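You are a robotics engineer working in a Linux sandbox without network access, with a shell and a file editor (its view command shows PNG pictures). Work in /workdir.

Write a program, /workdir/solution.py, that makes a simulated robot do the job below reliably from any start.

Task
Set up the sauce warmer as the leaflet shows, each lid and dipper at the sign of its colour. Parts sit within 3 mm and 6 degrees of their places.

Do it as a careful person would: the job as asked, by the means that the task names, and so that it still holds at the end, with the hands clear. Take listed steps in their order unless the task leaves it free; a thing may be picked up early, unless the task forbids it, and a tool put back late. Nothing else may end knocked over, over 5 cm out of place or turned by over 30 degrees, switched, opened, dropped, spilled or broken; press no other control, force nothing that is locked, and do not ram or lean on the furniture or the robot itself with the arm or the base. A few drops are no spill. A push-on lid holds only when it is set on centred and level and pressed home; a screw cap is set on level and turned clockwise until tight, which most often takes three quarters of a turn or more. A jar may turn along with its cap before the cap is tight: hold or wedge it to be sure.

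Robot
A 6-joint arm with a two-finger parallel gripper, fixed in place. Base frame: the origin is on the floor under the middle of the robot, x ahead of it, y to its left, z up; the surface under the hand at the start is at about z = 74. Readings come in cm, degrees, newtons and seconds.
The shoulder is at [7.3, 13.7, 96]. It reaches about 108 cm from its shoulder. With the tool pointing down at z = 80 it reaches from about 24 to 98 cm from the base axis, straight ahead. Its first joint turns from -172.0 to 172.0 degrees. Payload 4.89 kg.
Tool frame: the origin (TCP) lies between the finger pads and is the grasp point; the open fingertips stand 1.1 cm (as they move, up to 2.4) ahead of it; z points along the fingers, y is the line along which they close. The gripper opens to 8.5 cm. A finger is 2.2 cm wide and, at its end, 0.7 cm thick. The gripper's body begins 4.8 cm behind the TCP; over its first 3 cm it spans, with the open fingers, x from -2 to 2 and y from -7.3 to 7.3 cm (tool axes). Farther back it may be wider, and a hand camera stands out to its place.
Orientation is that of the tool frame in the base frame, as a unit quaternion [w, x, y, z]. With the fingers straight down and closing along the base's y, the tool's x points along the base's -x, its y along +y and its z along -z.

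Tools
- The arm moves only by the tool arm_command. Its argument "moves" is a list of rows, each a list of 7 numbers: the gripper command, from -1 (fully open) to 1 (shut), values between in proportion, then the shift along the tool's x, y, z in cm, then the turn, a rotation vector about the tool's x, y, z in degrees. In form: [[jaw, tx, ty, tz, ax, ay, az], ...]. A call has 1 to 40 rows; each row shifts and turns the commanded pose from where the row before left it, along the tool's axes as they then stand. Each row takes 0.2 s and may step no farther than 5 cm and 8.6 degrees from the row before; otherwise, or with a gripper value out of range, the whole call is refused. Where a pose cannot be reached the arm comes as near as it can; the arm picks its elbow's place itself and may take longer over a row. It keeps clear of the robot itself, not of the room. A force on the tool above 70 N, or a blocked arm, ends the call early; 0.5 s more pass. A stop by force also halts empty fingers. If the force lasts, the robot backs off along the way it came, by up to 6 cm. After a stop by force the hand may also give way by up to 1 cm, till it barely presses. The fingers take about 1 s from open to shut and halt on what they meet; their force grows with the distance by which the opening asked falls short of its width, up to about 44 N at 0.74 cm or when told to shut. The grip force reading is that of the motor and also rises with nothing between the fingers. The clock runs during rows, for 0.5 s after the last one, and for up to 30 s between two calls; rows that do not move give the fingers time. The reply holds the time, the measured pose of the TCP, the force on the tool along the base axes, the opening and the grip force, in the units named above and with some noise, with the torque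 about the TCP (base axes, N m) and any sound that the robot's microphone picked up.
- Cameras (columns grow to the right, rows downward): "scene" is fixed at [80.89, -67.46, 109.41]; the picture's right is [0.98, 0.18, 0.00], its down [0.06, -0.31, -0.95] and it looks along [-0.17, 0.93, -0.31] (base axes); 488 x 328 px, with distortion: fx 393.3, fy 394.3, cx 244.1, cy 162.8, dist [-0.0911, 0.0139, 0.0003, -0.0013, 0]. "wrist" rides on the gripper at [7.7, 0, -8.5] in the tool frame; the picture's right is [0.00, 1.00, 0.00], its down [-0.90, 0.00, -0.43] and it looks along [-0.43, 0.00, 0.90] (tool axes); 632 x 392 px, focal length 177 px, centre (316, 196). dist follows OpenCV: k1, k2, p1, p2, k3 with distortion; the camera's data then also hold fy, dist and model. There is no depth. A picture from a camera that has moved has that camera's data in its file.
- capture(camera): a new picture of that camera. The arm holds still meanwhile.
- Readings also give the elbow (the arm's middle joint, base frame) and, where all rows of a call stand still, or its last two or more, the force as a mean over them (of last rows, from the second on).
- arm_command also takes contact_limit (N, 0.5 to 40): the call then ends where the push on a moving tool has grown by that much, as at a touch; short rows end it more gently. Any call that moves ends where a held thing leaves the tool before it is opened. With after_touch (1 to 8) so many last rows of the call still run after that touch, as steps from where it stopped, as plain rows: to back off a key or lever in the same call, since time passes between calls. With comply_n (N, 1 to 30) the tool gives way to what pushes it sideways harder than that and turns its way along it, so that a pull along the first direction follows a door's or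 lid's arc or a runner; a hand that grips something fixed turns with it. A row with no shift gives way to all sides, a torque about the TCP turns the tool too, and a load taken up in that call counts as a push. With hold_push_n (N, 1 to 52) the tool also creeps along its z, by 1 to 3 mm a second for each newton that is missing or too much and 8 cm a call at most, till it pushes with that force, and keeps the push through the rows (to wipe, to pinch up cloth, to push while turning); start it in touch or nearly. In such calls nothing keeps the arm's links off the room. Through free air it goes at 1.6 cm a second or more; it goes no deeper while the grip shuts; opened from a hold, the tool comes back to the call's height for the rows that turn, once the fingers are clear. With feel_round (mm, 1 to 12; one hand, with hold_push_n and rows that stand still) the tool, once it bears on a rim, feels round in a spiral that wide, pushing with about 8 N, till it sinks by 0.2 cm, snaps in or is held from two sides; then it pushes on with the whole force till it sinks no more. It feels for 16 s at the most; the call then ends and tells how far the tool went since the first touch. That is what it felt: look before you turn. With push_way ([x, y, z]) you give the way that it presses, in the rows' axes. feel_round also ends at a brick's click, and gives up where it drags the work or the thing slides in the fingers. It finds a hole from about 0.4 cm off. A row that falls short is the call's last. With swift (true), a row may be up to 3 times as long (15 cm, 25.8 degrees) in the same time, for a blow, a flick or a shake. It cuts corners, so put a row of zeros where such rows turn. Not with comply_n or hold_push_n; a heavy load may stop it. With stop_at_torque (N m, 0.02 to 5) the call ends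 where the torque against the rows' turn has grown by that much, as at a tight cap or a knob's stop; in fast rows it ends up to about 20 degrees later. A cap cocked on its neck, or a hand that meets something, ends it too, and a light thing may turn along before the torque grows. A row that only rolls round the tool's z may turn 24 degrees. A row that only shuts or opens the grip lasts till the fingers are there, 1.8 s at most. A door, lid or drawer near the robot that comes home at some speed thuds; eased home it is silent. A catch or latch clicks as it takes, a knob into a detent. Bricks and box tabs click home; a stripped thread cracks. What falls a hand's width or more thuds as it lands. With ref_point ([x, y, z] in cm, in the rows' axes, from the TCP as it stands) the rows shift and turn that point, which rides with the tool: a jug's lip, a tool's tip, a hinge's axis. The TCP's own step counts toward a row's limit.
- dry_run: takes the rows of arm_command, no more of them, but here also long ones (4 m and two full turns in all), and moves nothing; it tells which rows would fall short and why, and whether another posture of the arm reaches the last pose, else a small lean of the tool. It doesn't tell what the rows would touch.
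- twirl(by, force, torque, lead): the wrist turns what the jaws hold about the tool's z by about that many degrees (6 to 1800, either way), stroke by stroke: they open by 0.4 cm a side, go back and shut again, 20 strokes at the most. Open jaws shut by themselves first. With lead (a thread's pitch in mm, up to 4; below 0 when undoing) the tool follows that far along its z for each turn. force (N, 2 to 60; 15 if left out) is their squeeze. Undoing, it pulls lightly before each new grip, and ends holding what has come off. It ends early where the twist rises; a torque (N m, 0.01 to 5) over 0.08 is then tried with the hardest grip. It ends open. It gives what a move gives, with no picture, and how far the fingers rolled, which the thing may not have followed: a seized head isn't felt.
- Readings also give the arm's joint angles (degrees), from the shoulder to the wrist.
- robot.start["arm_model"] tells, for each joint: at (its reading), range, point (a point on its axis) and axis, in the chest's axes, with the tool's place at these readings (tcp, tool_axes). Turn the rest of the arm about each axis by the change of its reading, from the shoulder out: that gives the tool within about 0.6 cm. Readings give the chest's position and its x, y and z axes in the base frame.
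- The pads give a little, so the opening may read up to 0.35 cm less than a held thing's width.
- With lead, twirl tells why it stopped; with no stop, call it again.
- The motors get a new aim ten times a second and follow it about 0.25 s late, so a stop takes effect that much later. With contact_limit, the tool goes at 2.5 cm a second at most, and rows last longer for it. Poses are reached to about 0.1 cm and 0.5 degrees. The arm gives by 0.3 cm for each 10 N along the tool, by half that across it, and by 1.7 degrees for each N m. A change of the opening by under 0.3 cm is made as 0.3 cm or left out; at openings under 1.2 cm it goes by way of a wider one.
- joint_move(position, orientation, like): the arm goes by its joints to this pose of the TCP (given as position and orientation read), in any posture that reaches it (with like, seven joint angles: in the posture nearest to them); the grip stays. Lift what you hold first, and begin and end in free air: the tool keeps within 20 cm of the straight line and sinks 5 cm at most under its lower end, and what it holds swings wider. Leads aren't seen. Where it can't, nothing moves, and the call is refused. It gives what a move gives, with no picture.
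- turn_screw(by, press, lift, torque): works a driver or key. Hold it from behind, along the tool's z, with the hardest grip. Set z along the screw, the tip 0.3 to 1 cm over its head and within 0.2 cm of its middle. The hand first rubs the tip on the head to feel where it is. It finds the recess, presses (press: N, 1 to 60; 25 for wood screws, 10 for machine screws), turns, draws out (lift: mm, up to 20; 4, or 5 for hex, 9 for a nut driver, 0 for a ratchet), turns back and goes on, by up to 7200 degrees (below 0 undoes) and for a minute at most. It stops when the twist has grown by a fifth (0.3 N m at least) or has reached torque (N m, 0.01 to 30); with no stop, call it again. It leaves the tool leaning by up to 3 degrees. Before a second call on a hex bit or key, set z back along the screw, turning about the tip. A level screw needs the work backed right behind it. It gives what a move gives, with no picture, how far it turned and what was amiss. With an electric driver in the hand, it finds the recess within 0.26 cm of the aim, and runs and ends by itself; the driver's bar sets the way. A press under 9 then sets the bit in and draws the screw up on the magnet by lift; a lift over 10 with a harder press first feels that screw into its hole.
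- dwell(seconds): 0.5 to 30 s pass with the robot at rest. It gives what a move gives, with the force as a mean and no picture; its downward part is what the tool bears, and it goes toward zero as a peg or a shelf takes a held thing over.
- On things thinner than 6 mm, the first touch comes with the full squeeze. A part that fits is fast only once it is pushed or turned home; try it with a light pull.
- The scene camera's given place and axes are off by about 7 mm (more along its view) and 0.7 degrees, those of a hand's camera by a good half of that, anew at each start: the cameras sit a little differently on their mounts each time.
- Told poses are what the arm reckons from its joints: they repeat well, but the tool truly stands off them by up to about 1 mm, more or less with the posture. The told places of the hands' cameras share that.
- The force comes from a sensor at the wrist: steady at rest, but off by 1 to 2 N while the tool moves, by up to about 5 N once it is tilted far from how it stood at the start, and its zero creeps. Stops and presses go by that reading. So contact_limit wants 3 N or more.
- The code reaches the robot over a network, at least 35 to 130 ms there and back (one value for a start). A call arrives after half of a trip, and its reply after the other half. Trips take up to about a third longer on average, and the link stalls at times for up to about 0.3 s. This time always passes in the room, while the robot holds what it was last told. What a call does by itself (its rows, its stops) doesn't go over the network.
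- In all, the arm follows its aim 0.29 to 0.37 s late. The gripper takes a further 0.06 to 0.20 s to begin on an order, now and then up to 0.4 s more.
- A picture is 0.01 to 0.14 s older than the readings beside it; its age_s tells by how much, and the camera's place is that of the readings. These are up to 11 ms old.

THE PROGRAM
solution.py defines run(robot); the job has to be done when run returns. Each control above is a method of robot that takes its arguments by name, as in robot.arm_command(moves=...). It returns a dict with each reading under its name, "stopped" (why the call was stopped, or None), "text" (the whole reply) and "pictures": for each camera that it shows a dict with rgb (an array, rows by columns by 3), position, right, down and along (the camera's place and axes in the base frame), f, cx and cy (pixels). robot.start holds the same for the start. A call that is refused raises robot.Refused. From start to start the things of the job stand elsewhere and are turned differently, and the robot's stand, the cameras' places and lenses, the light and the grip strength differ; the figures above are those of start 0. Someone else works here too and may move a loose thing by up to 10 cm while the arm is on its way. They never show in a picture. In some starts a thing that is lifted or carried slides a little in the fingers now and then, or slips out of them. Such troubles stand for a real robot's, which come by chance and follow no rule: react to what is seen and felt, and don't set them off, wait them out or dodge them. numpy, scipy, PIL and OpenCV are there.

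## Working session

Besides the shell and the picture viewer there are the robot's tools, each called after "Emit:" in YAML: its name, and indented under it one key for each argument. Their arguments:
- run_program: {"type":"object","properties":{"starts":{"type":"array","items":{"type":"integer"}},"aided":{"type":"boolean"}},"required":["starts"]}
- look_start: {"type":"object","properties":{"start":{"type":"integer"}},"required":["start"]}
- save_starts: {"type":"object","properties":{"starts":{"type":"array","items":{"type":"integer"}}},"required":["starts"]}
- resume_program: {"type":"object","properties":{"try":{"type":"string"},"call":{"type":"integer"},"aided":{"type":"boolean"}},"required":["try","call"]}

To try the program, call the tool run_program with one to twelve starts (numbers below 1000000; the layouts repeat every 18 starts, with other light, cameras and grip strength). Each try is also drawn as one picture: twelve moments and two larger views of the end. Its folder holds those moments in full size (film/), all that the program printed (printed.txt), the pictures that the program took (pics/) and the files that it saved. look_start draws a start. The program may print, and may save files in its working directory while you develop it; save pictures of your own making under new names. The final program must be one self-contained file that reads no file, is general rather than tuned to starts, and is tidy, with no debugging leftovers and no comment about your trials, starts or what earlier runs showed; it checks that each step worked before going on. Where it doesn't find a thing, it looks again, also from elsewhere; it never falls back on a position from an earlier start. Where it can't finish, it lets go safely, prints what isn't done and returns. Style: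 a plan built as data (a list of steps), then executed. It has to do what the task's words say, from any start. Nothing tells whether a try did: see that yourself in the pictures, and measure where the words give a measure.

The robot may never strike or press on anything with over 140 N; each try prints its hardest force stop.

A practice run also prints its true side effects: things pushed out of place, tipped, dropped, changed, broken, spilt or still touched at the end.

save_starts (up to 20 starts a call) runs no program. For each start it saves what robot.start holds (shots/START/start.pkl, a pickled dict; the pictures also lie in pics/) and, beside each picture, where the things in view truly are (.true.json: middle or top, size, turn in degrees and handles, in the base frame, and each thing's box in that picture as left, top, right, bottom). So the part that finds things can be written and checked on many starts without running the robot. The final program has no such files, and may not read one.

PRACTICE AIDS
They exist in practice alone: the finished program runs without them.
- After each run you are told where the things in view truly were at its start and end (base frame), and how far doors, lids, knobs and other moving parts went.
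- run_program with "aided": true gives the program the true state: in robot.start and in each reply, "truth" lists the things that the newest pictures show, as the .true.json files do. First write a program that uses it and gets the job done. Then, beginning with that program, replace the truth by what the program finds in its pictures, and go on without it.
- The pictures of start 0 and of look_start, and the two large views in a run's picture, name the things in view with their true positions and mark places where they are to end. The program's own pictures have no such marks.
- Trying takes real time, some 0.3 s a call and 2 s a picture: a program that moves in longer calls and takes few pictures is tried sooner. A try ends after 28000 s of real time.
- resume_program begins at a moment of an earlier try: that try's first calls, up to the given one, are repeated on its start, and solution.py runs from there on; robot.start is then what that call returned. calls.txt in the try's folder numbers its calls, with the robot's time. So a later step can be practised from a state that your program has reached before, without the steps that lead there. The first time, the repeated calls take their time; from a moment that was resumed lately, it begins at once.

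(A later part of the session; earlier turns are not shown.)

```bash
cd /workdir; ls; wc -l src/*; cat build.sh
```

```text
__pycache__
ba.py
build.sh
dev.py
e1.py
e2.py
e3.py
e4.py
e5.py
ed.py
explib.py
fitshape.py
fs2.py
fs3.py
fs4.py
head.py
inject.txt
lg.sh
lint.py
maxtrouble.txt
mm.py
mont.py
mont2.py
ortho.py
pic.py
pics
plot.py
runs
shots
show.py
solution.py
src
src_bak_025
src_bak_030
src_bak_031
src_bak_033
src_bak_036
src_bak_038
src_bak_039pre
src_bak_040
src_bak_043
src_bak_044
src_bak_051
st.py
start0
sv
t1.py
t10.py
t11.py
t12.py
t13.py
t14.py
t15.py
t16.py
t17.py
t18.py
t19.py
t2.py
t20.py
t21.py
t22.py
t23.py
t24.py
t25.py
t26.py
t27.py
t3.py
t30.py
t31.py
t32.py
t33.py
t34.py
t35.py
t36.py
t37.py
t38.py
t39.py
t4.py
t40.py
t41.py
t42.py
t43.py
t44.py
t45.py
t46.py
t47.py
t48.py
t49.py
t5.py
t50.py
t51.py
t52.py
t53.py
t54.py
t55.py
t56.py
t57.py
t58.py
t59.py
t6.py
t60.py
t61.py
t62.py
t63.py
t64.py
t65.py
t66.py
t67.py
t68.py
t69.py
t7.py
t70.py
t71.py
t72.py
t73.py
t74.py
t75.py
t76.py
t77.py
t78.py
t79.py
t8.py
t80.py
t81.py
t82.py
t83.py
t84.py
t9.py
up.py
v
   258 src/a_geometry.py
   340 src/b_parts.py
    53 src/c_gripper.py
   179 src/d_vision.py
   406 src/e_search.py
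   150 src/f_arm.py
   377 src/g_world.py
   222 src/h_scout.py
   314 src/m_worker.py
    31 src/p_plan.py
    11 src/r_run.py
    28 src/t_survey.py
   170 src/x_debug.py
    46 src/y_exp.py
  2585 total
#!/bin/bash
# build.sh [extra files]: concatenates src/[a-s]_*.py and the extras into solution.py
cd /workdir; cat src/[a-s]_*.py "$@" > solution.py; python3 -m py_compile solution.py && wc -l solution.py
python3 /workdir/lint.py
```

```bash
cd /workdir; cat src/h_scout.py; cat t84.py
```

```text
def travel(arm, world, goal, then=()):
    """Takes the hand, and what it holds, by a clear route to a pose from which it can go on to others."""
    routes = world.routes(arm.pose, goal, arm.opening, world.obstacles(), world.carried)
    route = next((route for route in itertools.islice(routes, 8) if arm.can_follow(route, then)), None)
    if route is None:
        raise Trouble("there is no clear route")
    if not arm.follow(route):
        raise Trouble(f"the arm was stopped on its way: {arm.stopped}")


# ----------------------------------------------------------------------------------- looking

RESTING = (0.1, 0.1, 0.02, 0.5, 0.5, 1.5)         # how a thing may have moved on what it rests on
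SLIDING = (0.1, 0.1, 0.002, 0.005, 0.005, 1.5)    # and the base, which stays flat on the board
PERCHES = (-1.0, 0.0, 1.6, 2.6, 10.3, 11.1)       # heights of the table, the board and the warmer's parts


class Scout:
    """Looks for things with the hand camera, and keeps the world's account of them true."""

    def __init__(self, arm, world):
        self.arm, self.world, self.kinds, self.base = arm, world, make_kinds(), None
        self.vain_searches = 0      # after each, the camera looks from another side

    def look_at(self, spot, distance, turn=0, lean=0):
        """The view down on a point in the board's frame, in a list that is empty if none can be had."""
        world, arm = self.world, self.arm
        target, yaw = moved(world.board, spot), heading(world.board) + 90 + turn
        outward = cross(unit((target - arm.links.shoulder) * (1, 1, 0)), Z)
        for back, tilt in itertools.product((0, 6, 12), (0, 10, -10, 20, -20, 30, -30, 40, 50)):
            pose = tool_pose(target, yaw, tilt * outward - lean * spin(yaw * Z)[:3, 1])
            pose = pose @ shift(-2, 0, -CAMERA_IN_TOOL[2, 3] - distance - back)
            if world.hand_clearance([pose], arm.opening, world.obstacles(), world.carried) > 2.7:
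                with contextlib.suppress(Trouble):
                    travel(arm, world, pose)
                    view = arm.look()
                    view.carried = [(world.carried[0], arm.pose @ world.carried[1])] if world.load else []
                    return [view]
        return []

    def survey(self, xs, ys, distance=32, turn=0):
        """Views down on a grid of points in the board's frame."""
        return [view for row, y in enumerate(ys) for x in xs[::(-1) ** row]
                for view in self.look_at((x, y, 0), distance, turn)]

    def find_board(self):
        """Finds the board from high up, turning to either side until it shows; gives the views."""
        world, shape, views = self.world, board_shape(), []
        ahead = np.degrees(np.arctan2(self.arm.pose[1, 3], self.arm.pose[0, 3]))
        for bearing in ahead + np.array([0, 30, -30, 60, -60, 90, -90]):
            for reach in (48, 56, 64):
                with contextlib.suppress(Trouble):
                    travel(self.arm, world, tool_pose(spin(bearing * Z)[:3, :3] @ (reach, 0, TABLE_HEIGHT + 48),
                                                      bearing))
                    views.append(self.arm.look())
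                    break
            if len(views) >= 3:
                sweep = Sweep(views, world.board, (-60, -110), (120, 110), 1.0)
                for guess in sweep.guesses(shape, [spin(yaw * Z) for yaw in range(0, 180, 2)], 1):
                    found = fitted(shape, guess, views, (), give=(5, 5, 0.1, 0.1, 0.1, 5), reaches=(6, 4, 3, 2))
                    if found.support > 0.1:
                        pose = found.pose
                        world.board = pose if pose[:2, 1] @ pose[:2, 3] > 0 else pose @ spin(180 * Z)
                        world.furniture = [table_shape()]
                        return views
        raise Trouble("the board is not to be seen")

    def find_base(self, views):
        """Finds the warmer's base, and on it how the camera truly sits; gives the near views."""
        world, kind = self.world, self.kinds["base"]
        for shifted in (0, 8, -8):
            if shifted:
                views += self.survey((shifted - 15, shifted + 15), (shifted, 0), 38)
            found = search(Sweep(views, world.board, (-45, -25), (45, 30), 0.4), kind, kind.rests, 1, [], [])
            if found:
                x, y, _ = moved(inverse(world.board), found[0].pose[:3, 3])
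                near = [view for turn, lean in ((0, -8), (-60, 15), (-120, 15), (0, 25), (60, 15), (120, 15))
                        for view in self.look_at((x, y - 1.5, DECK), 24, turn, lean)]
                pose = calibrate(self.arm.mount, kind.shape, found[0].pose, near + views)
                if match(kind.shape, pose, near).support > 0.5:
                    self.base = Thing(kind, pose)
                    world.things.append(self.base)
                    return near
                self.arm.mount.pose = np.eye(4)
        raise Trouble("the warmer's base is not to be seen")

    def note(self, sweep, kind, count):
        """Adds up to count parts of a kind, standing or else lying, to the world; tells how many."""
        world, others = self.world, self.world.bodies()
        stands = [(kind.stand, np.eye(4))] if kind.stand else []
        found = search(sweep, kind, kind.rests, count, others, others, stands)
        if len(found) < count and not stands:
            found = search(sweep, kind, kind.rests + kind.falls, count, others, others)
        for candidate in found:
            world.things.append(Thing(kind, candidate.pose))
            if stands:
                world.stands[world.things[-1]] = kind.stand, candidate.pose
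        return len(found)

    def find_all(self, wanted):
        """Finds the board, the base, the leaflet and the parts, whose kinds wanted counts."""
        world, board = self.world, board_shape()
        high = self.find_board()
        views = self.survey((-36, -12, 12, 36), (-11, 12))
        views += self.find_base(views)[1::2]
        world.board = fit(board, world.board, views, world.bodies(), give=(3, 3, 0.5, 0.1, 0.1, 3),
                          reaches=(6, 4, 3, 2, 1.5))
        world.board[2, 3] = self.base.pose[2, 3]
        missing = wanted + collections.Counter(["leaflet"])
        for margin, xs, ys, distance in ((0, (), (), 0), (8, (-46, -24, 0, 24, 46), (-16, 0, 16), 26),
                                         (20, (-60, -30, 0, 30, 60), (-18, 20), 44)):
            views += self.survey(xs, ys, distance)
            sweep = Sweep(views, world.board, (-56 - margin, -22), (56 + margin, 38 + margin))
            coarse = Sweep(views + high, world.board, (-50, 10), (50, 70), 0.5)
            for name, kind in self.kinds.items():
                if missing[name]:
                    missing[name] -= self.note(coarse if name == "leaflet" else sweep, kind, missing[name])
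            if not missing.total():
                return
        raise Trouble("not to be seen: " + ", ".join(missing.elements()))

    def candidates(self, thing, sweep, seats=()):
        """Matches for a lost thing, the best first. If none is good, it may lean or lie on others."""
        world, kind, riders = self.world, thing.kind, self.world.riders(thing)
        others = [*world.bodies(*riders), (world.furniture[0], world.board)]
        twins = [(shape, pose) for shape, pose in others if shape is kind.shape]
        along = [(rider.kind.shape, inverse(thing.pose) @ rider.pose) for rider in riders]

        def borne(matches):
            return [found for found in matches
                    if is_sound(kind.shape, found, others, twins) and touches(kind.shape, found.pose, others)]
        found = borne(fit_at_rest(kind, guess, sweep, world.bodies(), (0.4, 0.4, 0.3, 8, 8, 8))
                      for guess in (thing.pose, *seats))
        if all(candidate.merit < 0.78 for candidate in found):
            found += search(sweep, kind, kind.rests + kind.falls, 2, others, twins, along)
        if all(candidate.merit < 0.7 for candidate in found) and kind.shape.dyed:
            spots = [spot for spot in sweep.spots(kind.shape.dyed[0]) if world.room_at(spot) > 0.15]
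            found += borne(fit_at_rest(kind, guess, sweep, world.bodies(), (0.5, 0.5, 0.7, 8, 8, 15))
                           for spot in spots[:3] for guess in poses_about(kind.shape, spot, sweep.views))
        if all(candidate.merit < 0.78 for candidate in found) and kind.name == "plate":
            views = sorted(sweep.views, key=lambda view: norm(view.eye - thing.middle))[:6]
            edges = [ends for ends in long_edges(views, thing.middle)
                     if np.median([world.room_at(point) for point in spaced(*ends, 2)]) > 0.4]
            found += borne(fit_at_rest(kind, guess, sweep, world.bodies(), (0.5, 0.5, 0.7, 8, 8, 8))
                           for ends in edges[:12] for guess in poses_along(kind.shape, ends, views))
        if all(candidate.merit < 0.58 for candidate in found):
            found += borne(search(sweep, kind, [(turn, PERCHES) for turn in kind.slants()], 4, others, twins, along))
        found.sort(key=lambda candidate: -candidate.merit)
        if found and kind.tumbles:
            best = found[0].pose
            askew = borne(fit_at_rest(kind, nudged(best, turn=turn * axis, about=moved(best, kind.shape.middle)),
                                      sweep, world.bodies(), (0.5, 0.5, 0.7, 8, 8, 8))
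                          for axis in best[:3, :3].T for turn in (-15, 15))
            found[0] = max([found[0], *askew], key=lambda candidate: candidate.merit)
        return found

    def sweep_round(self, thing, views, reach, cell):
        x, y, _ = moved(inverse(self.world.board), thing.middle)
        reach += thing.kind.shape.radius
        return Sweep(views[:], self.world.board, (x - reach, max(y - reach, -24)), (x + reach, y + reach),
                     cell * (2 if thing.kind.shape.radius > 20 else 1))

    def examine(self, thing, pose, views):
        """Looks from near by for a thing at about a pose, and notes it as it shows; adds to the views."""
        world, shape = self.world, thing.kind.shape
        world.relocate(thing, pose)
        thing.lost = False
        spot = moved(inverse(world.board), thing.middle)
        near = [view for turn in (0, -100, 100) for view in self.look_at(spot, 17 + shape.radius, turn, 15)]
        views += near
        if thing.place is not None:
            self.refit(self.base, near)
        thing.lost = True
        found = self.candidates(thing, self.sweep_round(thing, near or views, 3, 0.2))
        if found and found[0].edges > 1.25 * SURE:
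            world.relocate(thing, right_way_up(shape, found[0].pose, near or views))
            thing.lost = False

    def find_again(self, thing, seats):
        """Looks for a lost thing in some seats and round where it was, and for what it may have upset."""
        world, views, last, thing.lost = self.world, [], thing.pose, True
        x, y, _ = moved(inverse(world.board), thing.middle)
        for spread, distance in ((7, 29), (15, 33), (30, 38)):
            xs, ys = (x - spread, x + spread), np.clip((y - spread, y + spread), -20, 24)
            views += self.survey(xs, ys, distance, wrapped(70 * self.vain_searches))
            for candidate in self.candidates(thing, self.sweep_round(thing, views, 1.5 * spread + 6, 0.25), seats)[:2]:
                self.examine(thing, candidate.pose, views)
                if not thing.lost:
                    for other in world.things:
                        other.lost |= other is not thing and other.place is None and self.has_left(other, views)
                    return
            world.relocate(thing, last)
        self.vain_searches += 1
        raise Gone(f"the {thing.kind.name} is not to be seen any more")

    def refit(self, thing, views, give=RESTING):
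        """Fits a thing to views near its known pose. False if they show that it is not there."""
        shape, give = thing.kind.shape, SLIDING if thing is self.base else give
        found = fitted(shape, thing.pose, views, self.world.bodies(thing), give=give, reaches=(3, 2, 1.5, 1.2))
        there = found.support > SURE and norm(moved(found.pose, shape.middle) - thing.middle) < 0.6
        if there:
            self.world.relocate(thing, found.pose)
        return there or found.shown < 0.08

    def has_left(self, thing, views):
        """Whether views show a thing's spot well, and the thing not on it."""
        shape, others = thing.kind.shape, self.world.bodies(thing)
        views = [view for view in views if norm(thing.middle - view.eye) < 30 + shape.radius]
        if thing.lost or not views:
            return False
        found = fitted(shape, thing.pose, views, others, give=RESTING, reaches=(3, 1.5))
        return found.shown > 0.25 and found.edges + 0.15 * found.colours < 0.3

    def confirm(self, thing, view):
        """Makes sure that a thing and the loose ones round it are where they were."""
        gone = [] if self.refit(thing, [view]) else [thing]
        gone += [other for other in self.world.things
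                 if other is not thing and other.place is None and self.has_left(other, [view])]
        if gone:
            raise Missing(gone)


# board finder on the first views of all runs
from dev import *
import os
seen=set(); shape=board_shape(); part=int(sys.argv[1]); k=0
for d in sorted(glob.glob('runs/0[3-5]*_start*/'),reverse=True):
    s=int(d.split('start')[1][:-1]); files=sorted(f for f in glob.glob(d+'pics/*_wrist.png') if '/000_' not in f)[:3]
    if s in seen or len(files)<3 or int(files[0].split('/')[-1][:3])>6 or not os.path.exists(d+'calls.txt'): continue
    caps=[l for l in open(d+'calls.txt') if 'capture' in l]
    if len(caps)!=len(glob.glob(d+'pics/*_wrist.png'))-os.path.exists(d+'pics/000_wrist.png'): continue
    seen.add(s); k+=1
    if k%2!=part: continue
    V=[View(loadpic(f[:-4]),8.5,Mount()) for f in files]; B=pickle.load(open(f'sv/cal{s%18}.pkl','rb'))[0]
    sweep=Sweep(V,shift(0,0,75),(-60,-110),(120,110),1.0); L=f'{s}:'
    for g in sweep.guesses(shape,[spin(y*Z) for y in range(0,180,2)],5):
        f=fitted(shape,g,V,(),give=(5,5,.1,.1,.1,5),reaches=(6,4,3,2)); o=(inverse(B)@f.pose)[:2,3]; L+=f' ({o[0]:.0f},{o[1]:.0f}) e{f.edges:.2f} c{f.colours:.2f};'
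    print(L,flush=True)
```

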